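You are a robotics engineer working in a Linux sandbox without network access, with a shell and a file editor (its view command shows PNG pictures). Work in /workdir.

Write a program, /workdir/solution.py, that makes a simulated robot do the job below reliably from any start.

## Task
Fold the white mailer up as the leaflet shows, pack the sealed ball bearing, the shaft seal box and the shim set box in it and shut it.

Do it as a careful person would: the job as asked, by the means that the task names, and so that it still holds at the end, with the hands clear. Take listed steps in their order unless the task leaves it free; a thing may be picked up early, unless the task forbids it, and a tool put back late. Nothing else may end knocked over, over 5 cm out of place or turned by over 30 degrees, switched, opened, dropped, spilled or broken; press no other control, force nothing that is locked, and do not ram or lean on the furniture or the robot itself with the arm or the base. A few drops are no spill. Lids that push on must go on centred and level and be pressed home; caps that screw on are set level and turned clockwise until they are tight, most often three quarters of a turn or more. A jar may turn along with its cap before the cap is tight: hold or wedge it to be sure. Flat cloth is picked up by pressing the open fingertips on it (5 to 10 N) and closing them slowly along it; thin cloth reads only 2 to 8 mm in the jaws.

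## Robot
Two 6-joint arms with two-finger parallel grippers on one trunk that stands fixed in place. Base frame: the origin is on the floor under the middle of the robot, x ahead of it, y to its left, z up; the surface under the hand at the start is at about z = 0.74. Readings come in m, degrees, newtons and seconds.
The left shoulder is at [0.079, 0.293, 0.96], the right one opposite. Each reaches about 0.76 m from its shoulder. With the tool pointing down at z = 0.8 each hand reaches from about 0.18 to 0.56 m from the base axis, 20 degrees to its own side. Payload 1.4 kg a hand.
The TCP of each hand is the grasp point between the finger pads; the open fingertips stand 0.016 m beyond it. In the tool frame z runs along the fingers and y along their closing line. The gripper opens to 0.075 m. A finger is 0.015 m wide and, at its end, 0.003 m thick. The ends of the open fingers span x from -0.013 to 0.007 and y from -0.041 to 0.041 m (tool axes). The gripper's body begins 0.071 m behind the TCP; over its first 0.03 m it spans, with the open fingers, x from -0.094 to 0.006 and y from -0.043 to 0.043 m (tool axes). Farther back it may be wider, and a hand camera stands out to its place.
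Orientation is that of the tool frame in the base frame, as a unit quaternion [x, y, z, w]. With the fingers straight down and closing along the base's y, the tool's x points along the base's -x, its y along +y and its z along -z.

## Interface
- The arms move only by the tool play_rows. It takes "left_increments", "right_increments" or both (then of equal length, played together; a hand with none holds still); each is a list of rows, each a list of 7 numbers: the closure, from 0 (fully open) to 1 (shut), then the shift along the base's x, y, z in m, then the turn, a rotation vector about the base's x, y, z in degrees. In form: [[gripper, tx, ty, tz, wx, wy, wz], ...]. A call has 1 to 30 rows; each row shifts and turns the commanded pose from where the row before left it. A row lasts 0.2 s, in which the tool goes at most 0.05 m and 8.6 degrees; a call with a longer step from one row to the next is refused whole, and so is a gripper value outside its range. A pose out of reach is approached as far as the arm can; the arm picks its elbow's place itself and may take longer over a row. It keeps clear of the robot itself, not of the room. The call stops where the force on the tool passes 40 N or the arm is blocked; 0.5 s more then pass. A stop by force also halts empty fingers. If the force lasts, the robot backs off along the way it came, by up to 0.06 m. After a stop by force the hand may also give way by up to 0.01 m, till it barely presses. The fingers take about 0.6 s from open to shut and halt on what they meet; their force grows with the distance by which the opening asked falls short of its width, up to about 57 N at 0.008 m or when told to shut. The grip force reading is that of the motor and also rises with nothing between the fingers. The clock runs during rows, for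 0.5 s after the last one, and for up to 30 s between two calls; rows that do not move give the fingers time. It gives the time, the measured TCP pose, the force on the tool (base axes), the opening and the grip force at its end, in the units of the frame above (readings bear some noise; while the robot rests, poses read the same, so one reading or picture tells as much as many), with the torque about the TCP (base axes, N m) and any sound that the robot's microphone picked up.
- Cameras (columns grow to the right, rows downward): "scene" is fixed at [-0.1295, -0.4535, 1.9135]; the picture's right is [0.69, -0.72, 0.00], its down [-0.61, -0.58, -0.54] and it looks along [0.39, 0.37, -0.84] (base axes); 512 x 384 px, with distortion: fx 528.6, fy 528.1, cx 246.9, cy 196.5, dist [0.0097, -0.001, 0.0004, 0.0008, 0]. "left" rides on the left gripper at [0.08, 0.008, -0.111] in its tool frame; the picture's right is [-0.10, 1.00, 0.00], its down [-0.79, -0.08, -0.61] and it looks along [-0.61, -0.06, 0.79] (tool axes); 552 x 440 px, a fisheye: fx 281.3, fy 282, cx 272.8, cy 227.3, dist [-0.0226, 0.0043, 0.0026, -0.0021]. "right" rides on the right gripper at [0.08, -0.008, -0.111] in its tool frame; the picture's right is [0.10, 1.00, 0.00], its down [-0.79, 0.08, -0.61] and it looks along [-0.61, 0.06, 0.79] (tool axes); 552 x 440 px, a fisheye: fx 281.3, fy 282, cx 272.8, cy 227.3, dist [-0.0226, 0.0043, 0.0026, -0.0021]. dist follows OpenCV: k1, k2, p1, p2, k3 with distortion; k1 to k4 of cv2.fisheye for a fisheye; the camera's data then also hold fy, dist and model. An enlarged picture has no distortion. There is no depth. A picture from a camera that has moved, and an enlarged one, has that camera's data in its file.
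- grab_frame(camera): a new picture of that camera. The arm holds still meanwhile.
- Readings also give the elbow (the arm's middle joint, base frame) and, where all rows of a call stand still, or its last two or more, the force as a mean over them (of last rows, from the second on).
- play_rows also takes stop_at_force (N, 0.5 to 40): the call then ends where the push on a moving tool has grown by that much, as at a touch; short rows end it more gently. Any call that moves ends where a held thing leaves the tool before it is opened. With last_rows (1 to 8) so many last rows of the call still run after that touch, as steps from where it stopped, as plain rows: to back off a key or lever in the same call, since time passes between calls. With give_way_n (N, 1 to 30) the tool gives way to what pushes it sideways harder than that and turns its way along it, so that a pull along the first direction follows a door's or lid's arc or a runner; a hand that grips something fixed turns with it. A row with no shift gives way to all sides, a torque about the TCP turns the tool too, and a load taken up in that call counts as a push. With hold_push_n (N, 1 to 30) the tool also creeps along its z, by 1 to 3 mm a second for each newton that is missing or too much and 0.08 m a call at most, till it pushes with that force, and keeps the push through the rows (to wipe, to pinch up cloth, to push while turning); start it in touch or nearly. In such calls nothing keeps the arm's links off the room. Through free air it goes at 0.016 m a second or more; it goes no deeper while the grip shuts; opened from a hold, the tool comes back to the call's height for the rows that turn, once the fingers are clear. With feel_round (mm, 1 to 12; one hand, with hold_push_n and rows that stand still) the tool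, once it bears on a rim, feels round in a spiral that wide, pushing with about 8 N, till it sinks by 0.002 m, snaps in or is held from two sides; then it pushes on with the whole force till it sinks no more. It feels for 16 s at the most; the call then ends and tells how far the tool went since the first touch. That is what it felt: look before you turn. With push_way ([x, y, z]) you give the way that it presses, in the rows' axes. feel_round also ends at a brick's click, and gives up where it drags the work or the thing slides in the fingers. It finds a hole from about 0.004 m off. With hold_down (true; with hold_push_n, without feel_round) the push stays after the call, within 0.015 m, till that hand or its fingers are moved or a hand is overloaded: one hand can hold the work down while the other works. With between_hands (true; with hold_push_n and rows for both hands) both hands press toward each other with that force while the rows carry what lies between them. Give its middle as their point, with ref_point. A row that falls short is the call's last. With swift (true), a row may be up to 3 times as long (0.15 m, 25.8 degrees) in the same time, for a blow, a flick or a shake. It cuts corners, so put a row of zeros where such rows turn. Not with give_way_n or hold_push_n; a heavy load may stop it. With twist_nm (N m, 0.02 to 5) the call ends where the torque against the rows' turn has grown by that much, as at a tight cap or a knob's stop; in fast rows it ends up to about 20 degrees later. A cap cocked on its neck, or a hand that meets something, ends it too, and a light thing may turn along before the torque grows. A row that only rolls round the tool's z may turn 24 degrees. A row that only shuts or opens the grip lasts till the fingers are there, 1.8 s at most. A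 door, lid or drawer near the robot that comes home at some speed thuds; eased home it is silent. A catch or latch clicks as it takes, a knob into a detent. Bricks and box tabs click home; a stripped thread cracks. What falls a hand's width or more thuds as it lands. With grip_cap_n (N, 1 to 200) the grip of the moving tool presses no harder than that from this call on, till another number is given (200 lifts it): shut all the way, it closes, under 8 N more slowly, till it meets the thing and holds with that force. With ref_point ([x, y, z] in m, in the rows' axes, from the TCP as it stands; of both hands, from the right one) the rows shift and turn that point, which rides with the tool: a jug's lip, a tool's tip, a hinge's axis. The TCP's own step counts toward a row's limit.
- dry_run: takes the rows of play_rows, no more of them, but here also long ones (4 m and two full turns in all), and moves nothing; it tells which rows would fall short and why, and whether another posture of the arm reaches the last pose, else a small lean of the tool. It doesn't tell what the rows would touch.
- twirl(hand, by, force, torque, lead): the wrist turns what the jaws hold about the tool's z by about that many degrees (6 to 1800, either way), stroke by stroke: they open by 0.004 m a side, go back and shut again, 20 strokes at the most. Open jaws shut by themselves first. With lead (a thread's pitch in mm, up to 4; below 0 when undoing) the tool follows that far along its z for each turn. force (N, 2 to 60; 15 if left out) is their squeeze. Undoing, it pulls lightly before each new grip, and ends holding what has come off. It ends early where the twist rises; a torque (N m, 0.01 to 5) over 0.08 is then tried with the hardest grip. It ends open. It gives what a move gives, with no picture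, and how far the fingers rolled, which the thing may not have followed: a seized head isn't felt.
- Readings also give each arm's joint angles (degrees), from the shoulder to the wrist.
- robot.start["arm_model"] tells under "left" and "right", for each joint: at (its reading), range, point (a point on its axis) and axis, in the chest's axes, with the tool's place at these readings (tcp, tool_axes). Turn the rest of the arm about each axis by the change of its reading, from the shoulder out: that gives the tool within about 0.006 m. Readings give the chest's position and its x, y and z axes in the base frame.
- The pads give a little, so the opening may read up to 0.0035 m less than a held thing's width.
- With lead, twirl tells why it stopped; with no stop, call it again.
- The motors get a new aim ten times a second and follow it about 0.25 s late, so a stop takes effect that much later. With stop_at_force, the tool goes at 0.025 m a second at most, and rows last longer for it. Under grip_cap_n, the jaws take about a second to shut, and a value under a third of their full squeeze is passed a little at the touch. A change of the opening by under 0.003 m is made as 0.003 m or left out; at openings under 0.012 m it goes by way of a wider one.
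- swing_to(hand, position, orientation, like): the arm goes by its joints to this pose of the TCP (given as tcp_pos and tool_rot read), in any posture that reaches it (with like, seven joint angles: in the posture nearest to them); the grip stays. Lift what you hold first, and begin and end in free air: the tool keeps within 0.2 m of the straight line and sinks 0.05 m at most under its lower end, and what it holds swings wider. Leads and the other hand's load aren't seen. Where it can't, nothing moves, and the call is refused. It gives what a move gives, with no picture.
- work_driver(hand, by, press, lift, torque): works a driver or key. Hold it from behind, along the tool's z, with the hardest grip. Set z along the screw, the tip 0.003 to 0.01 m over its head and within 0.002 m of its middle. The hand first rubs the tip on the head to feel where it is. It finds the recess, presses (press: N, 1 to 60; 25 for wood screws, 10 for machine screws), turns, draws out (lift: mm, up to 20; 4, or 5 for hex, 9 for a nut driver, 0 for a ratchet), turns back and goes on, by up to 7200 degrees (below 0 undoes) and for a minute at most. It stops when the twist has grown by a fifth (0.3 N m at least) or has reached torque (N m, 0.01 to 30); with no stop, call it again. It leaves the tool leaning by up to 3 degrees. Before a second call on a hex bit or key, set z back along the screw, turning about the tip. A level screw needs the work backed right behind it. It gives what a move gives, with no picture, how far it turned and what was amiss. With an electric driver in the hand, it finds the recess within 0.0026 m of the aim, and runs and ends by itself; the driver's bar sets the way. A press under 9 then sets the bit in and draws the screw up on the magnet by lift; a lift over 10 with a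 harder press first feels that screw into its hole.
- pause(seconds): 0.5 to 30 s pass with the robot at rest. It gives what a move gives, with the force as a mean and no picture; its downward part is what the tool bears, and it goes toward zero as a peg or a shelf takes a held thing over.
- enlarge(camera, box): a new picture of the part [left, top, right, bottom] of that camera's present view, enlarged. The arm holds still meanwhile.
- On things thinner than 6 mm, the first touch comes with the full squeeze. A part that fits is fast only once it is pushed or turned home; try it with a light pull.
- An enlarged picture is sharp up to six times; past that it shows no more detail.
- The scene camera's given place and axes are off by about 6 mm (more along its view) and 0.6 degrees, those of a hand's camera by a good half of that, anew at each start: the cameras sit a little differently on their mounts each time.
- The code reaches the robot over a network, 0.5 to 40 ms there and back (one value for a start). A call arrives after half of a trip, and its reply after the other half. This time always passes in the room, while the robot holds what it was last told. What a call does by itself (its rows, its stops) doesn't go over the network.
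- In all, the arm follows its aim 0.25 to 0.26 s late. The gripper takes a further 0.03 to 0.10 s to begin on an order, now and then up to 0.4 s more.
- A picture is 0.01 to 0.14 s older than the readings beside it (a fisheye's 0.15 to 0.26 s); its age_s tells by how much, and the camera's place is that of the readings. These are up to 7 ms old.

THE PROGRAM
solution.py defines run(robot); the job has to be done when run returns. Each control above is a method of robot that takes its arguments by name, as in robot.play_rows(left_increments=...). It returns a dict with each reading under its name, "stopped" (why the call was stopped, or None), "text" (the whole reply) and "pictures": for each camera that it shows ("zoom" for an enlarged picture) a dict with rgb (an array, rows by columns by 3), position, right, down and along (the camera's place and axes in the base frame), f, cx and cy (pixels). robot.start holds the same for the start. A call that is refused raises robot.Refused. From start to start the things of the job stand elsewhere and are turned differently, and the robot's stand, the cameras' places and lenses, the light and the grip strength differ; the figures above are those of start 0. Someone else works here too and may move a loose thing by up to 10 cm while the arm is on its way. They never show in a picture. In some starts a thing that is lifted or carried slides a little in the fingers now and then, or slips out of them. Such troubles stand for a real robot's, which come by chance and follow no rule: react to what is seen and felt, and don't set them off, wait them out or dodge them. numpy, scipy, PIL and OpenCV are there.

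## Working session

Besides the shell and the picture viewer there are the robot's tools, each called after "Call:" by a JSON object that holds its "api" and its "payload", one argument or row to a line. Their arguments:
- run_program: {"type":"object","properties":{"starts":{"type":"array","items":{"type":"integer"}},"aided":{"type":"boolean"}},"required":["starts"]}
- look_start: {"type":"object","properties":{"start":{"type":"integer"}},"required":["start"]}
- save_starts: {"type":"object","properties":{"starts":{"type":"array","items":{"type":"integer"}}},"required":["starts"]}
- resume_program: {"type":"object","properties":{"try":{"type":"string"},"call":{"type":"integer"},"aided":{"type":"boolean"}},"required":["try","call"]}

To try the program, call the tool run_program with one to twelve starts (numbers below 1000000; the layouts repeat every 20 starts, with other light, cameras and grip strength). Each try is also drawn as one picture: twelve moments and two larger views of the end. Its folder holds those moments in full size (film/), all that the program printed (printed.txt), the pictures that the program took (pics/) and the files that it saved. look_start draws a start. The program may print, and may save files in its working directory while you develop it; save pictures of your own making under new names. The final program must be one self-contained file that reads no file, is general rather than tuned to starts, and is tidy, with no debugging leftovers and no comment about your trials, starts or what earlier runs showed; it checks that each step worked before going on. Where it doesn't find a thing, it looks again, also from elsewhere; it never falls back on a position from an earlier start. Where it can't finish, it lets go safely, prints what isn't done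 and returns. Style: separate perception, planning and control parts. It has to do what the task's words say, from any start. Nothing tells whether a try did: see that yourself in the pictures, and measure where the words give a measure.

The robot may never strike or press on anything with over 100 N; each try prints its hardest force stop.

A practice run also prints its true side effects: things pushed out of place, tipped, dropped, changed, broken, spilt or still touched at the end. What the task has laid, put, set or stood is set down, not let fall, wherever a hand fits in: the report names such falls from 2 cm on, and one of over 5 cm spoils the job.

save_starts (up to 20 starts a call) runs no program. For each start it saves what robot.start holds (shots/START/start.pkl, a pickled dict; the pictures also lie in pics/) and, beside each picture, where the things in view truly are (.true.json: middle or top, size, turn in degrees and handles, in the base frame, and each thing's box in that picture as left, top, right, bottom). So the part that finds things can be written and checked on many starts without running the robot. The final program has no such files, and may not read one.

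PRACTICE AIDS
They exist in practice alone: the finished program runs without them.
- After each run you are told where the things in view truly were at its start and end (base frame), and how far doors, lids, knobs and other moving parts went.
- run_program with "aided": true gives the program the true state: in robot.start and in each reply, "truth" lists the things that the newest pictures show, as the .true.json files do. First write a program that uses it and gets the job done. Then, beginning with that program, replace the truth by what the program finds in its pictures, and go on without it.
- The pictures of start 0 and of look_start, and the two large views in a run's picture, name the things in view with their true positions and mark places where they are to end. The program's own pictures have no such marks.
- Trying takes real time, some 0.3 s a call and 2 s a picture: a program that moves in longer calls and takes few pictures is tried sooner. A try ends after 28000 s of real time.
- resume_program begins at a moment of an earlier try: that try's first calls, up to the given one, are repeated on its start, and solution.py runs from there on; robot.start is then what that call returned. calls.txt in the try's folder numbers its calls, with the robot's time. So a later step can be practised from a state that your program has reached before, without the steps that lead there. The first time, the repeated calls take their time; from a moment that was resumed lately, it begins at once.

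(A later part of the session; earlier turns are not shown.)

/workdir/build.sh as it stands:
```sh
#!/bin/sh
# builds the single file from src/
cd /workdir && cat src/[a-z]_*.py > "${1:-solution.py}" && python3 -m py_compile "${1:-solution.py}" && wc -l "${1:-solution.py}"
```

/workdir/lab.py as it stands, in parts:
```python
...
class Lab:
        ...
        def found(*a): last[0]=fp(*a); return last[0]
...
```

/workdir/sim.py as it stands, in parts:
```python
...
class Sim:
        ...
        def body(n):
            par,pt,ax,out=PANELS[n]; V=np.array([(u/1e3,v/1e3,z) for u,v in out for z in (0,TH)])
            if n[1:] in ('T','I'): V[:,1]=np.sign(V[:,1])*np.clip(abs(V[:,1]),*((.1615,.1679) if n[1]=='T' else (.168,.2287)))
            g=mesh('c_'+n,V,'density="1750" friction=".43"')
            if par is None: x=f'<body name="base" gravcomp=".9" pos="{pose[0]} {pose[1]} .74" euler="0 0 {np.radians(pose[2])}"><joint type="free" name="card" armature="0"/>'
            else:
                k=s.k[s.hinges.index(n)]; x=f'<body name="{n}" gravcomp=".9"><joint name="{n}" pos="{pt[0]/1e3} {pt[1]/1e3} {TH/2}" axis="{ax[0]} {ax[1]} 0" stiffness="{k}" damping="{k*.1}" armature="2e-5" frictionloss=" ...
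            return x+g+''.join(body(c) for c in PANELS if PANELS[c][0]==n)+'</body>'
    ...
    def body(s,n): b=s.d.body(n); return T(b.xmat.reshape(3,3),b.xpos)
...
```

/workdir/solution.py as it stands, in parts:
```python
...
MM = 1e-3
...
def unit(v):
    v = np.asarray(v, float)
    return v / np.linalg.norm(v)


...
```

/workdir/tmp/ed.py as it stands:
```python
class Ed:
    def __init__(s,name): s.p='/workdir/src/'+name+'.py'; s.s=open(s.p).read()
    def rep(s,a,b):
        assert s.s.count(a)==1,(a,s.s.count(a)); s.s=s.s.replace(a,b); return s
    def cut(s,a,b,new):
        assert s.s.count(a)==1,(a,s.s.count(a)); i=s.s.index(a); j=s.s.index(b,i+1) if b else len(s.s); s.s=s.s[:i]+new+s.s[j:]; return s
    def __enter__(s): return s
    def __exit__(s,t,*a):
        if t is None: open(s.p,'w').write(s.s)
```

```bash
cd /workdir && python3 - <<'E'
import sys; sys.path.insert(0,'tmp')
from ed import Ed
with Ed('e_eyes') as e:
    e.rep("        self.views = []\n","")
    e.rep("self.frame, self.angles, self.views = found.frame, found.angles, found.views","self.frame, self.angles = found.frame, found.angles")
with Ed('a_geometry') as e:
    e.cut("TABLE = 0.74\n","\n\ndef unit(",'''TABLE = 0.74
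PLANK = 0.18  # the least x at which a hand is clear of the robot's body

# In the tool's frame: the shut fingertips (mm), and the outer corners of the camera and the gripper's body.
TIP = (1, 0, 16)
HAND_CORNERS = np.array([(96, 0, -124), (7, 43, -88), (7, -43, -88), (-94, 43, -88), (-94, -43, -88)]) * MM
''')
with Ed('f_job') as e:
    e.rep("SET_TIME = 6\nNIP = 15\nHIGH = 170\n","SET_TIME = 6  # seconds for which a crease is held to take its set\nNIP = 15  # the grip (N) on the edge of the flat front wall\nHIGH = 170  # the height (mm) at which the fingertips pass over the open lid\n")
    e.rep("(40, 9.6), (35, 9.2))\n","(40, 9.6), (35, 9.2))  # height and jaw opening (mm) on a side wall\n")
E
./build.sh && cp solution.py solution_077.py && python3 tmp/fuzz.py 4 5 .04 solution.py | tail -4
```

```text
2026 solution.py
The mailer is packed and shut.
4 324 calls 811 s 8
The mailer is packed and shut.
5 331 calls 807 s 6
```

Call:
{"api": "run_program", "payload": {
  "starts": [113,114,115,116,117,118,119,120,121,122]
}}

```text
start 113: the program ran to its end; ended at 957 s after 490 calls; force stops 0; side effects: none; picture: runs/077_start113/film.png
truly, at the start (base frame, m): white mailer middle [0.401, 0.063, 0.741], turned -73.0 degrees; sealed ball bearing middle [0.425, 0.316, 0.75], turned -162.0 degrees; white mailer inside top [0.405, 0.064, 0.743], turned -73.0 degrees; shaft seal box middle [0.578, -0.134, 0.749], turned -63.0 degrees; shim set box middle [0.527, -0.282, 0.748], turned -116.0 degrees; white mailer left outer wall middle [0.364, 0.187, 0.741], turned to 0.0 degrees (shut 90.0, open 0.0); white mailer left wall top middle [0.354, 0.221, 0.741], turned to 0.0 degrees (shut 90.0, open 0.0); white mailer left inner wall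 middle [0.344, 0.254, 0.741], turned to 0.0 degrees (shut 90.0, open 0.0); white mailer left front ear middle [0.278, 0.154, 0.741], turned to -0.0 degrees (shut 90.0, open 0.0); white mailer right inner wall middle [0.459, -0.128, 0.741], turned to 0.0 degrees (shut 90.0, open 0.0); white mailer left back ear middle [0.454, 0.207, 0.741], turned to 0.0 degrees (shut 90.0, open 0.0); white mailer right front ear middle [0.349, -0.081, 0.741], turned to -0.0 degrees (shut 90.0, open 0.0); white mailer right wall top middle [0.449, -0.095, 0.741], turned to 0.0 degrees (shut 90.0, open 0.0); white mailer right outer wall middle [0.439, -0.061, 0.741], turned to 0.0 degrees (shut 90.0, open 0.0); white mailer front wall middle [0.313, 0.036, 0.741], turned to 0.0 degrees (shut 90.0, open 0.0); white mailer back wall middle [0.491, 0.09, 0.741], turned to -0.0 degrees (shut 90.0, open 0.0)
truly, at the end (base frame, m): head bolt middle [0.395, 0.47, 0.769], turned 90.0 degrees; head bolt middle [0.445, 0.47, 0.769], turned 90.0 degrees; head bolt middle [0.495, 0.47, 0.769], turned 90.0 degrees; white mailer right wall top middle [0.356, -0.097, 0.804], turned to 94.4 degrees (shut 90.0, open 0.0); white mailer left wall top middle [0.38, 0.092, 0.804], turned to 92.6 degrees (shut 90.0, open 0.0); head bolt middle [0.545, 0.47, 0.769], turned 90.0 degrees; white mailer right outer wall middle [0.356, -0.101, 0.773], turned to 89.6 degrees (shut 90.0, open 0.0); white mailer right inner wall middle [0.357, -0.093, 0.773], turned to 84.9 degrees (shut 90.0, open 0.0); white mailer left outer wall middle [0.38, 0.095, 0.773], turned to 89.6 degrees (shut 90.0, open 0.0); white mailer left lid wing middle [0.379, 0.084, 0.779], turned to 89.0 degrees (shut 90.0, open 0.0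); white mailer left inner wall middle [0.38, 0.088, 0.773], turned to 86.8 degrees (shut 90.0, open 0.0); twin-port head middle [0.42, 0.6, 0.762], turned -90.0 degrees; head bolt middle [0.595, 0.47, 0.769], turned 90.0 degrees; white mailer lid middle [0.368, -0.003, 0.802], turned to 91.0 degrees (shut 90.0, open 0.0); white mailer front wall middle [0.307, 0.005, 0.773], turned to 89.2 degrees (shut 90.0, open 0.0); white mailer back wall middle [0.429, -0.01, 0.773], turned to 91.2 degrees (shut 90.0, open 0.0)
truly, parts that move: white mailer left outer wall turns from 90 (shut) to 0 (open) degrees: 0 at the start, -6.6 to 90.5 on the way, 89.6 at the end; white mailer left wall top turns from 90 (shut) to 0 (open) degrees: 0 at the start, -0.2 to 93.7 on the way, 92.6 at the end; white mailer left inner wall turns from 90 (shut) to 0 (open) degrees: 0 at the start, 0 to 111.1 on the way, 86.8 at the end; white mailer left front ear turns from 90 (shut) to 0 (open) degrees: -0 at the start, -27.9 to 152.3 on the way, 89.5 at the end; white mailer right inner wall turns from 90 (shut) to 0 (open) degrees: 0 at the start, -1.7 to 100.4 on the way, 84.9 at the end; white mailer left back ear turns from 90 (shut) to 0 (open) degrees: 0 at the start, -31.7 to 150.1 on the way, 89.6 at the end; white mailer right front ear turns from 90 (shut) to 0 (open) degrees: -0 at the start, -27.9 to 152.2 on the way, 89.5 at the end; white mailer right wall top turns from 90 (shut) to 0 (open) degrees: 0 at the start, -0.2 to 99.6 on the way, 94.4 at the end
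The mailer is packed and shut.

start 114: the program ran to its end; ended at 976 s after 488 calls; force stops 0; side effects: none; picture: runs/077_start114/film.png
truly, at the start (base frame, m): white mailer middle [0.28, -0.091, 0.741], turned -120.0 degrees; sealed ball bearing middle [0.501, 0.244, 0.75], turned -80.0 degrees; white mailer inside top [0.283, -0.093, 0.743], turned -120.0 degrees; shaft seal box middle [0.474, -0.355, 0.749], turned 36.0 degrees; shim set box middle [0.283, -0.357, 0.748], turned -31.0 degrees; white mailer left front ear middle [0.261, 0.061, 0.741], turned to -0.0 degrees (shut 90.0, open 0.0); white mailer left outer wall middle [0.345, 0.022, 0.741], turned to 0.0 degrees (shut 90.0, open 0.0); white mailer front wall middle [0.2, -0.045, 0.741], turned to 0.0 degrees (shut 90.0, open 0.0); white mailer left wall top middle [0.362, 0.052, 0.741], turned to 0.0 degrees (shut 90.0, open 0.0); white mailer left inner wall middle [0.379, 0.082, 0.741], turned to 0.0 degrees (shut 90.0, open 0.0); white mailer right back ear middle [0.299, -0.243, 0.741], turned to 0.0 degrees (shut 90.0, open 0.0); white mailer left back ear middle [0.42, -0.03, 0.741], turned to 0.0 degrees (shut 90.0, open 0.0); white mailer back wall middle [0.361, -0.137, 0.741], turned to -0.0 degrees (shut 90.0, open 0.0); white mailer right wall top middle [0.198, -0.234, 0.741], turned to 0.0 degrees (shut 90.0, open 0.0); white mailer right inner wall middle [0.181, -0.264, 0.741], turned to 0.0 degrees (shut 90.0, open 0.0); white mailer right outer wall middle [0.215, -0.204, 0.741], turned to 0.0 degrees (shut 90.0, open 0.0)
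truly, at the end (base frame, m): head bolt middle [0.345, 0.42, 0.769], turned 90.0 degrees; head bolt middle [0.295, 0.42, 0.769], turned 90.0 degrees; head bolt middle [0.395, 0.42, 0.769], turned 90.0 degrees; head bolt middle [0.445, 0.42, 0.769], turned 90.0 degrees; head bolt middle [0.495, 0.42, 0.769], turned 90.0 degrees; twin-port head middle [0.32, 0.55, 0.762], turned -90.0 degrees; white mailer right wall top middle [0.359, -0.1, 0.804], turned to 91.4 degrees (shut 90.0, open 0.0); white mailer left wall top middle [0.373, 0.09, 0.804], turned to 93.7 degrees (shut 90.0, open 0.0); white mailer right outer wall middle [0.358, -0.103, 0.773], turned to 89.6 degrees (shut 90.0, open 0.0); white mailer left outer wall middle [0.374, 0.093, 0.773], turned to 89.6 degrees (shut 90.0, open 0.0); white mailer right inner wall middle [0.359, -0.096, 0.773], turned to 87.9 degrees (shut 90.0, open 0.0); white mailer left lid wing middle [0.373, 0.082, 0.779], turned to 89.0 degrees (shut 90.0, open 0.0); white mailer left inner wall middle [0.373, 0.086, 0.773], turned to 85.6 degrees (shut 90.0, open 0.0); valve plate middle [0.475, 0.55, 0.749], turned -90.0 degrees; white mailer lid middle [0.366, -0.005, 0.802], turned to 91.0 degrees (shut 90.0, open 0.0); white mailer front wall middle [0.304, 0.0, 0.773], turned to 89.2 degrees (shut 90.0, open 0.0)
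truly, parts that move: white mailer left front ear turns from 90 (shut) to 0 (open) degrees: -0 at the start, -33.5 to 152.2 on the way, 89.5 at the end; white mailer left outer wall turns from 90 (shut) to 0 (open) degrees: 0 at the start, -3.5 to 90.2 on the way, 89.6 at the end; white mailer front wall turns from 90 (shut) to 0 (open) degrees: 0 at the start, 0 to 148.5 on the way, 89.2 at the end; white mailer left wall top turns from 90 (shut) to 0 (open) degrees: 0 at the start, -0.2 to 97.9 on the way, 93.7 at the end; white mailer left inner wall turns from 90 (shut) to 0 (open) degrees: 0 at the start, 0 to 109.5 on the way, 85.6 at the end; white mailer right back ear turns from 90 (shut) to 0 (open) degrees: 0 at the start, -17.5 to 150.9 on the way, 89.6 at the end; white mailer left back ear turns from 90 (shut) to 0 (open) degrees: 0 at the start, -17.5 to 157.2 on the way, 89.6 at the end; white mailer back wall turns from 90 (shut) to 0 (open) degrees: -0 at the start, -0 to 142.7 on the way, 91.2 at the end
The mailer is packed and shut.

start 115: the program ran to its end; ended at 1025 s after 530 calls; force stops 0; side effects: none; picture: runs/077_start115/film.png
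truly, at the start (base frame, m): white mailer middle [0.361, 0.077, 0.741], turned -105.0 degrees; sealed ball bearing middle [0.613, 0.277, 0.75], turned 31.0 degrees; white mailer inside top [0.365, 0.076, 0.743], turned -105.0 degrees; shaft seal box middle [0.628, -0.179, 0.749], turned -47.0 degrees; shim set box middle [0.49, -0.21, 0.748], turned -105.0 degrees; white mailer front wall middle [0.272, 0.101, 0.741], turned to 0.0 degrees (shut 90.0, open 0.0); white mailer left front ear middle [0.305, 0.219, 0.741], turned to -0.0 degrees (shut 90.0, open 0.0); white mailer left outer wall middle [0.395, 0.202, 0.741], turned to 0.0 degrees (shut 90.0, open 0.0); white mailer left wall top middle [0.404, 0.236, 0.741], turned to 0.0 degrees (shut 90.0, open 0.0); white mailer back wall middle [0.451, 0.052, 0.741], turned to -0.0 degrees (shut 90.0, open 0.0); white mailer right front ear middle [0.241, -0.018, 0.741], turned to -0.0 degrees (shut 90.0, open 0.0); white mailer left inner wall middle [0.413, 0.269, 0.741], turned to 0.0 degrees (shut 90.0, open 0.0); white mailer left back ear middle [0.482, 0.171, 0.741], turned to 0.0 degrees (shut 90.0, open 0.0); white mailer right outer wall middle [0.327, -0.049, 0.741], turned to 0.0 degrees (shut 90.0, open 0.0); white mailer right wall top middle [0.318, -0.082, 0.741], turned to 0.0 degrees (shut 90.0, open 0.0); white mailer right back ear middle [0.418, -0.065, 0.741], turned to 0.0 degrees (shut 90.0, open 0.0)
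truly, at the end (base frame, m): head bolt middle [0.345, 0.52, 0.769], turned 90.0 degrees; head bolt middle [0.395, 0.52, 0.769], turned 90.0 degrees; head bolt middle [0.445, 0.52, 0.769], turned 90.0 degrees; white mailer right wall top middle [0.354, -0.095, 0.805], turned to 89.3 degrees (shut 90.0, open 0.0); white mailer left wall top middle [0.374, 0.094, 0.805], turned to 89.5 degrees (shut 90.0, open 0.0); head bolt middle [0.495, 0.52, 0.769], turned 90.0 degrees; white mailer right outer wall middle [0.353, -0.099, 0.773], turned to 89.6 degrees (shut 90.0, open 0.0); white mailer left outer wall middle [0.375, 0.097, 0.773], turned to 89.6 degrees (shut 90.0, open 0.0); white mailer right inner wall middle [0.354, -0.092, 0.774], turned to 90.1 degrees (shut 90.0, open 0.0); white mailer left inner wall middle [0.374, 0.09, 0.774], turned to 89.8 degrees (shut 90.0, open 0.0); white mailer left lid wing middle [0.374, 0.086, 0.779], turned to 89.1 degrees (shut 90.0, open 0.0); head bolt middle [0.545, 0.52, 0.769], turned 90.0 degrees; twin-port head middle [0.37, 0.65, 0.762], turned -90.0 degrees; white mailer lid middle [0.364, -0.001, 0.802], turned to 91.0 degrees (shut 90.0, open 0.0); white mailer front wall middle [0.302, 0.006, 0.773], turned to 89.2 degrees (shut 90.0, open 0.0); white mailer back wall middle [0.424, -0.007, 0.773], turned to 91.2 degrees (shut 90.0, open 0.0)
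truly, parts that move: white mailer front wall turns from 90 (shut) to 0 (open) degrees: 0 at the start, 0 to 149.8 on the way, 89.2 at the end; white mailer left front ear turns from 90 (shut) to 0 (open) degrees: -0 at the start, -38.7 to 152.6 on the way, 89.5 at the end; white mailer left outer wall turns from 90 (shut) to 0 (open) degrees: 0 at the start, -7.1 to 90.4 on the way, 89.6 at the end; white mailer left wall top turns from 90 (shut) to 0 (open) degrees: 0 at the start, -0.1 to 92 on the way, 89.5 at the end; white mailer back wall turns from 90 (shut) to 0 (open) degrees: -0 at the start, -0 to 143.9 on the way, 91.2 at the end; white mailer right front ear turns from 90 (shut) to 0 (open) degrees: -0 at the start, -38.7 to 151.8 on the way, 89.5 at the end; white mailer left inner wall turns from 90 (shut) to 0 (open) degrees: 0 at the start, 0 to 110.8 on the way, 89.8 at the end; white mailer left back ear turns from 90 (shut) to 0 (open) degrees: 0 at the start, -20.9 to 150.4 on the way, 89.6 at the end
The mailer is packed and shut.

start 116: the program ran to its end; ended at 975 s after 518 calls; force stops 0; side effects: none; picture: runs/077_start116/film.png
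truly, at the start (base frame, m): white mailer middle [0.253, -0.181, 0.741], turned -74.0 degrees; sealed ball bearing middle [0.459, 0.16, 0.75], turned -1.0 degrees; white mailer inside top [0.257, -0.18, 0.743], turned -74.0 degrees; shaft seal box middle [0.543, -0.379, 0.749], turned -149.0 degrees; shim set box middle [0.453, -0.371, 0.748], turned -111.0 degrees; white mailer left back ear middle [0.307, -0.038, 0.741], turned to 0.0 degrees (shut 90.0, open 0.0); white mailer left wall top middle [0.208, -0.023, 0.741], turned to 0.0 degrees (shut 90.0, open 0.0); white mailer right inner wall middle [0.308, -0.372, 0.741], turned to 0.0 degrees (shut 90.0, open 0.0); white mailer left inner wall middle [0.198, 0.01, 0.741], turned to 0.0 degrees (shut 90.0, open 0.0); white mailer left outer wall middle [0.217, -0.056, 0.741], turned to 0.0 degrees (shut 90.0, open 0.0); white mailer right wall top middle [0.299, -0.34, 0.741], turned to 0.0 degrees (shut 90.0, open 0.0); white mailer left lid wing middle [0.401, -0.024, 0.741], turned to 0.0 degrees (shut 90.0, open 0.0); white mailer right outer wall middle [0.289, -0.306, 0.741], turned to 0.0 degrees (shut 90.0, open 0.0); white mailer left front ear middle [0.131, -0.089, 0.741], turned to -0.0 degrees (shut 90.0, open 0.0); white mailer back wall middle [0.343, -0.155, 0.741], turned to -0.0 degrees (shut 90.0, open 0.0); white mailer right front ear middle [0.199, -0.324, 0.741], turned to -0.0 degrees (shut 90.0, open 0.0)
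truly, at the end (base frame, m): head bolt middle [0.295, 0.37, 0.769], turned 90.0 degrees; head bolt middle [0.345, 0.37, 0.769], turned 90.0 degrees; head bolt middle [0.395, 0.37, 0.769], turned 90.0 degrees; head bolt middle [0.445, 0.37, 0.769], turned 90.0 degrees; twin-port head middle [0.32, 0.5, 0.762], turned -90.0 degrees; head bolt middle [0.495, 0.37, 0.769], turned 90.0 degrees; white mailer right wall top middle [0.345, -0.097, 0.805], turned to 89.2 degrees (shut 90.0, open 0.0); white mailer left wall top middle [0.356, 0.093, 0.804], turned to 93.7 degrees (shut 90.0, open 0.0); white mailer right outer wall middle [0.345, -0.1, 0.773], turned to 89.6 degrees (shut 90.0, open 0.0); valve plate middle [0.475, 0.5, 0.749], turned -90.0 degrees; white mailer right lid wing middle [0.346, -0.089, 0.779], turned to 89.1 degrees (shut 90.0, open 0.0); white mailer right inner wall middle [0.345, -0.093, 0.774], turned to 90.2 degrees (shut 90.0, open 0.0); white mailer left outer wall middle [0.356, 0.097, 0.773], turned to 89.6 degrees (shut 90.0, open 0.0); white mailer left lid wing middle [0.356, 0.086, 0.779], turned to 89.0 degrees (shut 90.0, open 0.0); white mailer left inner wall middle [0.356, 0.09, 0.773], turned to 85.7 degrees (shut 90.0, open 0.0); white mailer lid middle [0.351, -0.002, 0.802], turned to 91.0 degrees (shut 90.0, open 0.0)
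truly, parts that move: white mailer left back ear turns from 90 (shut) to 0 (open) degrees: 0 at the start, -32.8 to 150.4 on the way, 89.6 at the end; white mailer left wall top turns from 90 (shut) to 0 (open) degrees: 0 at the start, -0.2 to 97.7 on the way, 93.7 at the end; white mailer right inner wall turns from 90 (shut) to 0 (open) degrees: 0 at the start, 0 to 106 on the way, 90.2 at the end; white mailer left inner wall turns from 90 (shut) to 0 (open) degrees: 0 at the start, 0 to 109.4 on the way, 85.7 at the end; white mailer left outer wall turns from 90 (shut) to 0 (open) degrees: 0 at the start, -5.2 to 90.4 on the way, 89.6 at the end; white mailer right wall top turns from 90 (shut) to 0 (open) degrees: 0 at the start, -0.2 to 89.4 on the way, 89.2 at the end; white mailer left lid wing turns from 90 (shut) to 0 (open) degrees: 0 at the start, 0 to 146.3 on the way, 89 at the end; white mailer right outer wall turns from 90 (shut) to 0 (open) degrees: 0 at the start, -6.6 to 90.3 on the way, 89.6 at the end
The mailer is packed and shut.

start 117: the program ran to its end; ended at 1004 s after 508 calls; force stops 0; side effects: none; picture: runs/077_start117/film.png
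truly, at the start (base frame, m): white mailer middle [0.304, 0.096, 0.741], turned -89.0 degrees; sealed ball bearing middle [0.619, 0.348, 0.75], turned -119.0 degrees; white mailer inside top [0.308, 0.096, 0.743], turned -89.0 degrees; shaft seal box middle [0.558, -0.166, 0.749], turned 44.0 degrees; shim set box middle [0.392, -0.216, 0.748], turned 107.0 degrees; white mailer right wall top middle [0.306, -0.069, 0.741], turned to 0.0 degrees (shut 90.0, open 0.0); white mailer right inner wall middle [0.307, -0.103, 0.741], turned to 0.0 degrees (shut 90.0, open 0.0); white mailer right outer wall middle [0.306, -0.034, 0.741], turned to 0.0 degrees (shut 90.0, open 0.0); white mailer right back ear middle [0.397, -0.025, 0.741], turned to 0.0 degrees (shut 90.0, open 0.0); white mailer right front ear middle [0.214, -0.028, 0.741], turned to -0.0 degrees (shut 90.0, open 0.0); white mailer left outer wall middle [0.301, 0.226, 0.741], turned to 0.0 degrees (shut 90.0, open 0.0); white mailer back wall middle [0.397, 0.098, 0.741], turned to -0.0 degrees (shut 90.0, open 0.0); white mailer front wall middle [0.211, 0.095, 0.741], turned to 0.0 degrees (shut 90.0, open 0.0); white mailer left back ear middle [0.393, 0.22, 0.741], turned to 0.0 degrees (shut 90.0, open 0.0); white mailer left wall top middle [0.301, 0.261, 0.741], turned to 0.0 degrees (shut 90.0, open 0.0); white mailer left front ear middle [0.21, 0.217, 0.741], turned to -0.0 degrees (shut 90.0, open 0.0)
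truly, at the end (base frame, m): head bolt middle [0.345, 0.52, 0.769], turned 90.0 degrees; head bolt middle [0.295, 0.52, 0.769], turned 90.0 degrees; head bolt middle [0.395, 0.52, 0.769], turned 90.0 degrees; head bolt middle [0.445, 0.52, 0.769], turned 90.0 degrees; white mailer right wall top middle [0.357, -0.099, 0.804], turned to 92.4 degrees (shut 90.0, open 0.0); white mailer left wall top middle [0.376, 0.09, 0.804], turned to 93.4 degrees (shut 90.0, open 0.0); head bolt middle [0.495, 0.52, 0.769], turned 90.0 degrees; white mailer right outer wall middle [0.357, -0.103, 0.773], turned to 89.6 degrees (shut 90.0, open 0.0); white mailer right inner wall middle [0.357, -0.096, 0.773], turned to 86.9 degrees (shut 90.0, open 0.0); white mailer left outer wall middle [0.376, 0.093, 0.773], turned to 89.6 degrees (shut 90.0, open 0.0); white mailer left lid wing middle [0.375, 0.082, 0.779], turned to 89.0 degrees (shut 90.0, open 0.0); white mailer left inner wall middle [0.375, 0.086, 0.773], turned to 85.9 degrees (shut 90.0, open 0.0); twin-port head middle [0.32, 0.65, 0.762], turned -90.0 degrees; white mailer lid middle [0.366, -0.005, 0.802], turned to 91.0 degrees (shut 90.0, open 0.0); white mailer front wall middle [0.305, 0.001, 0.773], turned to 89.2 degrees (shut 90.0, open 0.0); white mailer back wall middle [0.427, -0.011, 0.773], turned to 91.2 degrees (shut 90.0, open 0.0)
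truly, parts that move: white mailer right wall top turns from 90 (shut) to 0 (open) degrees: 0 at the start, -0.4 to 98.6 on the way, 92.4 at the end; white mailer right inner wall turns from 90 (shut) to 0 (open) degrees: 0 at the start, -1.6 to 106.8 on the way, 86.9 at the end; white mailer right outer wall turns from 90 (shut) to 0 (open) degrees: 0 at the start, -6.6 to 90.4 on the way, 89.6 at the end; white mailer right back ear turns from 90 (shut) to 0 (open) degrees: 0 at the start, -27.9 to 150.4 on the way, 89.6 at the end; white mailer right front ear turns from 90 (shut) to 0 (open) degrees: -0 at the start, -28.8 to 151.8 on the way, 89.5 at the end; white mailer left outer wall turns from 90 (shut) to 0 (open) degrees: 0 at the start, -4.2 to 90.3 on the way, 89.6 at the end; white mailer back wall turns from 90 (shut) to 0 (open) degrees: -0 at the start, -0 to 147.1 on the way, 91.2 at the end; white mailer front wall turns from 90 (shut) to 0 (open) degrees: 0 at the start, 0 to 147.4 on the way, 89.2 at the end
The mailer is packed and shut.

start 118: the program ran to its end; ended at 957 s after 490 calls; force stops 0; side effects: none; picture: runs/077_start118/film.png
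truly, at the start (base frame, m): white mailer middle [0.358, 0.106, 0.741], turned -55.0 degrees; sealed ball bearing middle [0.603, 0.408, 0.75], turned 69.0 degrees; white mailer inside top [0.361, 0.108, 0.743], turned -55.0 degrees; shaft seal box middle [0.471, -0.261, 0.749], turned -110.0 degrees; shim set box middle [0.331, -0.146, 0.748], turned -174.0 degrees; white mailer left outer wall middle [0.284, 0.213, 0.741], turned to 0.0 degrees (shut 90.0, open 0.0); white mailer left front ear middle [0.213, 0.154, 0.741], turned to -0.0 degrees (shut 90.0, open 0.0); white mailer left wall top middle [0.264, 0.242, 0.741], turned to 0.0 degrees (shut 90.0, open 0.0); white mailer front wall middle [0.282, 0.053, 0.741], turned to 0.0 degrees (shut 90.0, open 0.0); white mailer left inner wall middle [0.244, 0.27, 0.741], turned to 0.0 degrees (shut 90.0, open 0.0); white mailer left back ear middle [0.363, 0.259, 0.741], turned to 0.0 degrees (shut 90.0, open 0.0); white mailer back wall middle [0.434, 0.159, 0.741], turned to -0.0 degrees (shut 90.0, open 0.0); white mailer right front ear middle [0.352, -0.047, 0.741], turned to -0.0 degrees (shut 90.0, open 0.0); white mailer left lid wing middle [0.447, 0.303, 0.741], turned to 0.0 degrees (shut 90.0, open 0.0); white mailer right outer wall middle [0.432, -0.001, 0.741], turned to 0.0 degrees (shut 90.0, open 0.0); white mailer lid middle [0.509, 0.211, 0.741], turned to -0.0 degrees (shut 90.0, open 0.0)
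truly, at the end (base frame, m): head bolt middle [0.345, 0.52, 0.769], turned 90.0 degrees; head bolt middle [0.395, 0.52, 0.769], turned 90.0 degrees; head bolt middle [0.445, 0.52, 0.769], turned 90.0 degrees; white mailer right wall top middle [0.356, -0.102, 0.805], turned to 89.8 degrees (shut 90.0, open 0.0); white mailer left wall top middle [0.372, 0.088, 0.805], turned to 90.1 degrees (shut 90.0, open 0.0); head bolt middle [0.495, 0.52, 0.769], turned 90.0 degrees; white mailer right outer wall middle [0.355, -0.105, 0.773], turned to 89.6 degrees (shut 90.0, open 0.0); white mailer right inner wall middle [0.356, -0.098, 0.774], turned to 89.6 degrees (shut 90.0, open 0.0); white mailer left outer wall middle [0.373, 0.091, 0.773], turned to 89.6 degrees (shut 90.0, open 0.0); white mailer left lid wing middle [0.372, 0.08, 0.779], turned to 89.1 degrees (shut 90.0, open 0.0); white mailer left inner wall middle [0.372, 0.084, 0.773], turned to 89.2 degrees (shut 90.0, open 0.0); head bolt middle [0.545, 0.52, 0.769], turned 90.0 degrees; twin-port head middle [0.37, 0.65, 0.762], turned -90.0 degrees; white mailer lid middle [0.364, -0.007, 0.802], turned to 91.0 degrees (shut 90.0, open 0.0); white mailer front wall middle [0.302, -0.002, 0.773], turned to 89.2 degrees (shut 90.0, open 0.0); white mailer back wall middle [0.425, -0.012, 0.773], turned to 91.2 degrees (shut 90.0, open 0.0)
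truly, parts that move: white mailer left outer wall turns from 90 (shut) to 0 (open) degrees: 0 at the start, -7 to 90.1 on the way, 89.6 at the end; white mailer left front ear turns from 90 (shut) to 0 (open) degrees: -0 at the start, -29.6 to 152.4 on the way, 89.5 at the end; white mailer left wall top turns from 90 (shut) to 0 (open) degrees: 0 at the start, -0.2 to 96.2 on the way, 90.1 at the end; white mailer front wall turns from 90 (shut) to 0 (open) degrees: 0 at the start, 0 to 147.5 on the way, 89.2 at the end; white mailer left inner wall turns from 90 (shut) to 0 (open) degrees: 0 at the start, 0 to 112.3 on the way, 89.2 at the end; white mailer left back ear turns from 90 (shut) to 0 (open) degrees: 0 at the start, -26.2 to 153.2 on the way, 89.6 at the end; white mailer back wall turns from 90 (shut) to 0 (open) degrees: -0 at the start, -0 to 145.8 on the way, 91.2 at the end; white mailer right front ear turns from 90 (shut) to 0 (open) degrees: -0 at the start, -29.6 to 151.5 on the way, 89.5 at the end
The mailer is packed and shut.

start 119: the program ran to its end; ended at 120 s after 80 calls; force stops 0; side effects: none; picture: runs/077_start119/film.png
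truly, at the start (base frame, m): white mailer middle [0.33, 0.023, 0.741], turned -111.0 degrees; sealed ball bearing middle [0.592, 0.308, 0.75], turned -53.0 degrees; white mailer inside top [0.334, 0.022, 0.743], turned -111.0 degrees; shaft seal box middle [0.586, -0.224, 0.749], turned 17.0 degrees; shim set box middle [0.377, -0.201, 0.748], turned -76.0 degrees; white mailer right wall top middle [0.271, -0.131, 0.741], turned to 0.0 degrees (shut 90.0, open 0.0); white mailer right outer wall middle [0.284, -0.098, 0.741], turned to 0.0 degrees (shut 90.0, open 0.0); white mailer right inner wall middle [0.259, -0.163, 0.741], turned to 0.0 degrees (shut 90.0, open 0.0); white mailer right back ear middle [0.372, -0.124, 0.741], turned to 0.0 degrees (shut 90.0, open 0.0); white mailer left outer wall middle [0.376, 0.145, 0.741], turned to 0.0 degrees (shut 90.0, open 0.0); white mailer front wall middle [0.243, 0.056, 0.741], turned to 0.0 degrees (shut 90.0, open 0.0); white mailer left front ear middle [0.288, 0.17, 0.741], turned to -0.0 degrees (shut 90.0, open 0.0); white mailer left wall top middle [0.388, 0.178, 0.741], turned to 0.0 degrees (shut 90.0, open 0.0); white mailer right front ear middle [0.201, -0.058, 0.741], turned to -0.0 degrees (shut 90.0, open 0.0); white mailer back wall middle [0.417, -0.01, 0.741], turned to -0.0 degrees (shut 90.0, open 0.0); white mailer left back ear middle [0.459, 0.105, 0.741], turned to 0.0 degrees (shut 90.0, open 0.0)
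truly, at the end (base frame, m): white mailer middle [0.33, 0.023, 0.741], turned -111.0 degrees; sealed ball bearing middle [0.592, 0.308, 0.75], turned -53.0 degrees; white mailer inside top [0.334, 0.022, 0.743], turned -111.0 degrees; shaft seal box middle [0.586, -0.224, 0.749], turned 17.0 degrees; shim set box middle [0.377, -0.201, 0.748], turned -76.0 degrees; head bolt middle [0.345, 0.52, 0.769], turned 90.0 degrees; head bolt middle [0.395, 0.52, 0.769], turned 90.0 degrees; white mailer left inner wall middle [0.401, 0.21, 0.741], turned to 0.0 degrees (shut 90.0, open 0.0); head bolt middle [0.445, 0.52, 0.769], turned 90.0 degrees; white mailer left front ear middle [0.288, 0.17, 0.741], turned to -0.0 degrees (shut 90.0, open 0.0); white mailer left wall top middle [0.388, 0.178, 0.741], turned to 0.0 degrees (shut 90.0, open 0.0); white mailer right inner wall middle [0.259, -0.163, 0.741], turned to 0.0 degrees (shut 90.0, open 0.0); white mailer left outer wall middle [0.376, 0.145, 0.741], turned to 0.0 degrees (shut 90.0, open 0.0); white mailer right wall top middle [0.271, -0.131, 0.741], turned to 0.0 degrees (shut 90.0, open 0.0); white mailer right back ear middle [0.372, -0.124, 0.741], turned to 0.0 degrees (shut 90.0, open 0.0); white mailer right lid wing middle [0.464, -0.146, 0.741], turned to 0.0 degrees (shut 90.0, open 0.0)
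truly, parts that move: white mailer right wall top turns from 90 (shut) to 0 (open) degrees: 0 at the start, 0 to 0 on the way, 0 at the end; white mailer right outer wall turns from 90 (shut) to 0 (open) degrees: 0 at the start, 0 to 0 on the way, 0 at the end; white mailer right inner wall turns from 90 (shut) to 0 (open) degrees: 0 at the start, 0 to 0 on the way, 0 at the end; white mailer right back ear turns from 90 (shut) to 0 (open) degrees: 0 at the start, 0 to 0 on the way, 0 at the end; white mailer left outer wall turns from 90 (shut) to 0 (open) degrees: 0 at the start, 0 to 0 on the way, 0 at the end; white mailer front wall turns from 90 (shut) to 0 (open) degrees: 0 at the start, 0 to 0 on the way, 0 at the end; white mailer left front ear turns from 90 (shut) to 0 (open) degrees: -0 at the start, -0 to -0 on the way, -0 at the end; white mailer left wall top turns from 90 (shut) to 0 (open) degrees: 0 at the start, 0 to 0 on the way, 0 at the end
Stopped, as the shim set box could not be picked up. Not done: lay it out, fold the back wall, move it on, fold the front wall, fold the right ears, fold the left ears, fold the left wall, fold the right wall, pack the shim set box, pack the shaft seal box, pack the sealed ball bearing, fold the left wing, fold the right wing, draw the tray near, fold the tuck, shut the lid.

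start 120: the program ran to its end; ended at 982 s after 511 calls; force stops 0; side effects: none; picture: runs/077_start120/film.png
truly, at the start (base frame, m): white mailer middle [0.329, 0.093, 0.741], turned -86.0 degrees; sealed ball bearing middle [0.478, 0.363, 0.75], turned -57.0 degrees; white mailer inside top [0.333, 0.093, 0.743], turned -86.0 degrees; shaft seal box middle [0.578, -0.142, 0.749], turned -21.0 degrees; shim set box middle [0.297, -0.213, 0.748], turned 155.0 degrees; white mailer left outer wall middle [0.319, 0.222, 0.741], turned to 0.0 degrees (shut 90.0, open 0.0); white mailer left back ear middle [0.411, 0.222, 0.741], turned to 0.0 degrees (shut 90.0, open 0.0); white mailer left wall top middle [0.316, 0.257, 0.741], turned to 0.0 degrees (shut 90.0, open 0.0); white mailer back wall middle [0.422, 0.1, 0.741], turned to -0.0 degrees (shut 90.0, open 0.0); white mailer left inner wall middle [0.314, 0.291, 0.741], turned to 0.0 degrees (shut 90.0, open 0.0); white mailer left front ear middle [0.228, 0.207, 0.741], turned to -0.0 degrees (shut 90.0, open 0.0); white mailer right front ear middle [0.247, -0.037, 0.741], turned to -0.0 degrees (shut 90.0, open 0.0); white mailer front wall middle [0.237, 0.085, 0.741], turned to 0.0 degrees (shut 90.0, open 0.0); white mailer right wall top middle [0.342, -0.072, 0.741], turned to 0.0 degrees (shut 90.0, open 0.0); white mailer right outer wall middle [0.339, -0.037, 0.741], turned to 0.0 degrees (shut 90.0, open 0.0); white mailer left lid wing middle [0.506, 0.217, 0.741], turned to 0.0 degrees (shut 90.0, open 0.0)
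truly, at the end (base frame, m): head bolt middle [0.345, 0.52, 0.769], turned 90.0 degrees; head bolt middle [0.395, 0.52, 0.769], turned 90.0 degrees; head bolt middle [0.445, 0.52, 0.769], turned 90.0 degrees; white mailer right wall top middle [0.371, -0.099, 0.805], turned to 90.3 degrees (shut 90.0, open 0.0); head bolt middle [0.495, 0.52, 0.769], turned 90.0 degrees; white mailer left wall top middle [0.389, 0.091, 0.804], turned to 93.7 degrees (shut 90.0, open 0.0); white mailer right outer wall middle [0.37, -0.102, 0.773], turned to 89.6 degrees (shut 90.0, open 0.0); white mailer right inner wall middle [0.371, -0.095, 0.773], turned to 89.1 degrees (shut 90.0, open 0.0); white mailer left outer wall middle [0.389, 0.094, 0.773], turned to 89.6 degrees (shut 90.0, open 0.0); white mailer left lid wing middle [0.388, 0.083, 0.779], turned to 89.0 degrees (shut 90.0, open 0.0); white mailer left inner wall middle [0.389, 0.087, 0.773], turned to 85.6 degrees (shut 90.0, open 0.0); head bolt middle [0.545, 0.52, 0.769], turned 90.0 degrees; twin-port head middle [0.37, 0.65, 0.762], turned -90.0 degrees; white mailer lid middle [0.38, -0.004, 0.802], turned to 91.0 degrees (shut 90.0, open 0.0); white mailer front wall middle [0.318, 0.002, 0.773], turned to 89.2 degrees (shut 90.0, open 0.0); white mailer back wall middle [0.44, -0.01, 0.773], turned to 91.2 degrees (shut 90.0, open 0.0)
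truly, parts that move: white mailer left outer wall turns from 90 (shut) to 0 (open) degrees: 0 at the start, -4.8 to 89.9 on the way, 89.6 at the end; white mailer left back ear turns from 90 (shut) to 0 (open) degrees: 0 at the start, -26.6 to 150.3 on the way, 89.6 at the end; white mailer left wall top turns from 90 (shut) to 0 (open) degrees: 0 at the start, -0.2 to 94.8 on the way, 93.7 at the end; white mailer back wall turns from 90 (shut) to 0 (open) degrees: -0 at the start, -0 to 146 on the way, 91.2 at the end; white mailer left inner wall turns from 90 (shut) to 0 (open) degrees: 0 at the start, 0 to 109.9 on the way, 85.6 at the end; white mailer left front ear turns from 90 (shut) to 0 (open) degrees: -0 at the start, -20 to 152.4 on the way, 89.5 at the end; white mailer right front ear turns from 90 (shut) to 0 (open) degrees: -0 at the start, -20 to 151.9 on the way, 89.5 at the end; white mailer front wall turns from 90 (shut) to 0 (open) degrees: 0 at the start, 0 to 143.8 on the way, 89.2 at the end
The mailer is packed and shut.

start 121: the program ran to its end; ended at 1021 s after 515 calls; force stops 0; side effects: none; picture: runs/077_start121/film.png
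truly, at the start (base frame, m): white mailer middle [0.341, 0.045, 0.741], turned -57.0 degrees; sealed ball bearing middle [0.456, 0.328, 0.75], turned -172.0 degrees; white mailer inside top [0.345, 0.047, 0.743], turned -57.0 degrees; shaft seal box middle [0.394, -0.22, 0.749], turned -129.0 degrees; shim set box middle [0.561, -0.183, 0.748], turned 88.0 degrees; white mailer left back ear middle [0.352, 0.198, 0.741], turned to 0.0 degrees (shut 90.0, open 0.0); white mailer back wall middle [0.419, 0.096, 0.741], turned to -0.0 degrees (shut 90.0, open 0.0); white mailer left outer wall middle [0.271, 0.154, 0.741], turned to 0.0 degrees (shut 90.0, open 0.0); white mailer left lid wing middle [0.437, 0.239, 0.741], turned to 0.0 degrees (shut 90.0, open 0.0); white mailer left wall top middle [0.252, 0.184, 0.741], turned to 0.0 degrees (shut 90.0, open 0.0); white mailer right front ear middle [0.331, -0.107, 0.741], turned to -0.0 degrees (shut 90.0, open 0.0); white mailer lid middle [0.496, 0.146, 0.741], turned to -0.0 degrees (shut 90.0, open 0.0); white mailer left inner wall middle [0.233, 0.212, 0.741], turned to 0.0 degrees (shut 90.0, open 0.0); white mailer right outer wall middle [0.412, -0.064, 0.741], turned to 0.0 degrees (shut 90.0, open 0.0); white mailer front wall middle [0.263, -0.005, 0.741], turned to 0.0 degrees (shut 90.0, open 0.0); white mailer right wall top middle [0.431, -0.093, 0.741], turned to 0.0 degrees (shut 90.0, open 0.0)
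truly, at the end (base frame, m): head bolt middle [0.345, 0.52, 0.769], turned 90.0 degrees; head bolt middle [0.295, 0.52, 0.769], turned 90.0 degrees; head bolt middle [0.395, 0.52, 0.769], turned 90.0 degrees; white mailer right wall top middle [0.353, -0.103, 0.805], turned to 90.0 degrees (shut 90.0, open 0.0); white mailer left wall top middle [0.373, 0.086, 0.804], turned to 90.9 degrees (shut 90.0, open 0.0); white mailer right outer wall middle [0.353, -0.106, 0.773], turned to 89.6 degrees (shut 90.0, open 0.0); white mailer right lid wing middle [0.354, -0.095, 0.779], turned to 89.0 degrees (shut 90.0, open 0.0); white mailer right inner wall middle [0.353, -0.099, 0.773], turned to 89.3 degrees (shut 90.0, open 0.0); white mailer left outer wall middle [0.373, 0.09, 0.773], turned to 89.6 degrees (shut 90.0, open 0.0); white mailer left lid wing middle [0.372, 0.079, 0.779], turned to 89.0 degrees (shut 90.0, open 0.0); white mailer left inner wall middle [0.372, 0.083, 0.773], turned to 88.5 degrees (shut 90.0, open 0.0); twin-port head middle [0.32, 0.65, 0.762], turned -90.0 degrees; white mailer lid middle [0.363, -0.008, 0.802], turned to 90.8 degrees (shut 90.0, open 0.0); white mailer front wall middle [0.301, -0.002, 0.773], turned to 89.2 degrees (shut 90.0, open 0.0); white mailer tuck flap middle [0.304, -0.002, 0.772], turned to 88.8 degrees (shut 90.0, open 0.0); white mailer back wall middle [0.423, -0.015, 0.773], turned to 91.2 degrees (shut 90.0, open 0.0)
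truly, parts that move: white mailer left back ear turns from 90 (shut) to 0 (open) degrees: 0 at the start, -31.2 to 152.4 on the way, 89.6 at the end; white mailer back wall turns from 90 (shut) to 0 (open) degrees: -0 at the start, -0 to 147.8 on the way, 91.2 at the end; white mailer left outer wall turns from 90 (shut) to 0 (open) degrees: 0 at the start, -2.5 to 90.4 on the way, 89.6 at the end; white mailer left lid wing turns from 90 (shut) to 0 (open) degrees: 0 at the start, 0 to 146.1 on the way, 89 at the end; white mailer left wall top turns from 90 (shut) to 0 (open) degrees: 0 at the start, -0.2 to 96 on the way, 90.9 at the end; white mailer right front ear turns from 90 (shut) to 0 (open) degrees: -0 at the start, -27.9 to 151.8 on the way, 89.5 at the end; white mailer lid turns from 90 (shut) to 0 (open) degrees: -0 at the start, -104.9 to 91 on the way, 90.8 at the end; white mailer left inner wall turns from 90 (shut) to 0 (open) degrees: 0 at the start, 0 to 111 on the way, 88.5 at the end
The mailer is packed and shut.

start 122: the program ran to its end; ended at 1047 s after 547 calls; force stops 0; side effects: none; picture: runs/077_start122/film.png
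truly, at the start (base frame, m): white mailer middle [0.293, 0.004, 0.741], turned -80.0 degrees; sealed ball bearing middle [0.493, 0.26, 0.75], turned 142.0 degrees; white mailer inside top [0.297, 0.005, 0.743], turned -80.0 degrees; shaft seal box middle [0.572, -0.191, 0.749], turned -109.0 degrees; shim set box middle [0.426, -0.263, 0.748], turned -108.0 degrees; white mailer left outer wall middle [0.269, 0.132, 0.741], turned to 0.0 degrees (shut 90.0, open 0.0); white mailer left back ear middle [0.361, 0.141, 0.741], turned to 0.0 degrees (shut 90.0, open 0.0); white mailer left wall top middle [0.263, 0.166, 0.741], turned to 0.0 degrees (shut 90.0, open 0.0); white mailer left inner wall middle [0.257, 0.2, 0.741], turned to 0.0 degrees (shut 90.0, open 0.0); white mailer left front ear middle [0.181, 0.108, 0.741], turned to -0.0 degrees (shut 90.0, open 0.0); white mailer back wall middle [0.384, 0.021, 0.741], turned to -0.0 degrees (shut 90.0, open 0.0); white mailer right wall top middle [0.323, -0.158, 0.741], turned to 0.0 degrees (shut 90.0, open 0.0); white mailer right inner wall middle [0.329, -0.192, 0.741], turned to 0.0 degrees (shut 90.0, open 0.0); white mailer left lid wing middle [0.455, 0.146, 0.741], turned to 0.0 degrees (shut 90.0, open 0.0); white mailer right outer wall middle [0.316, -0.124, 0.741], turned to 0.0 degrees (shut 90.0, open 0.0); white mailer right front ear middle [0.225, -0.133, 0.741], turned to -0.0 degrees (shut 90.0, open 0.0)
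truly, at the end (base frame, m): head bolt middle [0.345, 0.47, 0.769], turned 90.0 degrees; head bolt middle [0.295, 0.47, 0.769], turned 90.0 degrees; head bolt middle [0.395, 0.47, 0.769], turned 90.0 degrees; head bolt middle [0.445, 0.47, 0.769], turned 90.0 degrees; white mailer right wall top middle [0.356, -0.1, 0.804], turned to 90.7 degrees (shut 90.0, open 0.0); white mailer left wall top middle [0.368, 0.09, 0.804], turned to 91.5 degrees (shut 90.0, open 0.0); white mailer right outer wall middle [0.356, -0.104, 0.773], turned to 89.6 degrees (shut 90.0, open 0.0); white mailer right inner wall middle [0.357, -0.097, 0.773], turned to 88.7 degrees (shut 90.0, open 0.0); white mailer left outer wall middle [0.368, 0.093, 0.773], turned to 89.6 degrees (shut 90.0, open 0.0); white mailer left lid wing middle [0.368, 0.082, 0.779], turned to 89.0 degrees (shut 90.0, open 0.0); white mailer left inner wall middle [0.368, 0.086, 0.773], turned to 87.8 degrees (shut 90.0, open 0.0); twin-port head middle [0.32, 0.6, 0.762], turned -90.0 degrees; valve plate middle [0.475, 0.6, 0.749], turned -90.0 degrees; white mailer lid middle [0.362, -0.005, 0.802], turned to 91.0 degrees (shut 90.0, open 0.0); white mailer front wall middle [0.3, -0.002, 0.773], turned to 89.2 degrees (shut 90.0, open 0.0); white mailer back wall middle [0.423, -0.009, 0.773], turned to 91.2 degrees (shut 90.0, open 0.0)
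truly, parts that move: white mailer left outer wall turns from 90 (shut) to 0 (open) degrees: 0 at the start, -4.1 to 90.7 on the way, 89.6 at the end; white mailer left back ear turns from 90 (shut) to 0 (open) degrees: 0 at the start, -30.4 to 150.8 on the way, 89.6 at the end; white mailer left wall top turns from 90 (shut) to 0 (open) degrees: 0 at the start, -0.2 to 94.2 on the way, 91.5 at the end; white mailer left inner wall turns from 90 (shut) to 0 (open) degrees: 0 at the start, 0 to 109.7 on the way, 87.8 at the end; white mailer left front ear turns from 90 (shut) to 0 (open) degrees: -0 at the start, -22.9 to 151.7 on the way, 89.5 at the end; white mailer back wall turns from 90 (shut) to 0 (open) degrees: -0 at the start, -0 to 147.6 on the way, 91.2 at the end; white mailer right wall top turns from 90 (shut) to 0 (open) degrees: 0 at the start, -0.1 to 98.8 on the way, 90.7 at the end; white mailer right inner wall turns from 90 (shut) to 0 (open) degrees: 0 at the start, -0.8 to 106.1 on the way, 88.7 at the end
The mailer is packed and shut.
```

```bash
cd /workdir && cat tmp/ends.py && python3 tmp/ends.py 077 && ls runs/077_start119 runs/077_start119/pics && cat runs/077_start119/printed.txt && wc -l solution.py src/*.py
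```

```text
import sys,glob,cv2,numpy as np
cols=[]
for d in sorted(glob.glob(f'/workdir/runs/{sys.argv[1]}_*')):
    L=sorted(glob.glob(d+'/pics/*_left.png')); R=sorted(glob.glob(d+'/pics/*_right.png'))
    a,b=cv2.imread(R[-4]),cv2.imread(R[-1]); cv2.putText(a,d[-3:],(4,34),0,1.2,(0,255,255),3)
    cols.append(np.vstack([a[:330,40:520],b[:330,40:520]]))
while len(cols)%5: cols.append(cols[0]*0)
im=np.vstack([np.hstack(cols[i:i+5]) for i in range(0,len(cols),5)]); cv2.imwrite('/workdir/tmp/a.png',cv2.resize(im,None,fx=.72,fy=.72,interpolation=cv2.INTER_AREA))
runs/077_start119:
calls.txt
film
film.png
pics
printed.txt
solution.py

runs/077_start119/pics:
000_left.json
000_left.png
000_right.json
000_right.png
000_scene.json
000_scene.png
002_left.json
002_left.png
003_right.json
003_right.png
005_left.json
005_left.png
006_right.json
006_right.png
009_left.json
009_left.png
010_right.json
010_right.png
013_left.json
013_left.png
014_right.json
014_right.png
016_left.json
016_left.png
017_right.json
017_right.png
020_left.json
020_left.png
021_right.json
021_right.png
023_left.json
023_left.png
024_right.json
024_right.png
027_left.json
027_left.png
028_right.json
028_right.png
033_right.json
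033_right.png
035_right.json
035_right.png
040_right.json
040_right.png
042_right.json
042_right.png
048_right.json
048_right.png
050_right.json
050_right.png
057_right.json
057_right.png
059_right.json
059_right.png
066_right.json
066_right.png
068_right.json
068_right.png
075_right.json
075_right.png
077_right.json
077_right.png
082_right.json
082_right.png
084_right.json
084_right.png
091_right.json
091_right.png
093_right.json
093_right.png
Stopped, as the shim set box could not be picked up. Not done: lay it out, fold the back wall, move it on, fold the front wall, fold the right ears, fold the left ears, fold the left wall, fold the right wall, pack the shim set box, pack the shaft seal box, pack the sealed ball bearing, fold the left wing, fold the right wing, draw the tray near, fold the tuck, shut the lid.
  2026 solution.py
   269 src/a_geometry.py
   377 src/b_sight.py
   476 src/c_plan.py
   247 src/d_arms.py
   115 src/e_eyes.py
   542 src/f_job.py
  4052 total
```

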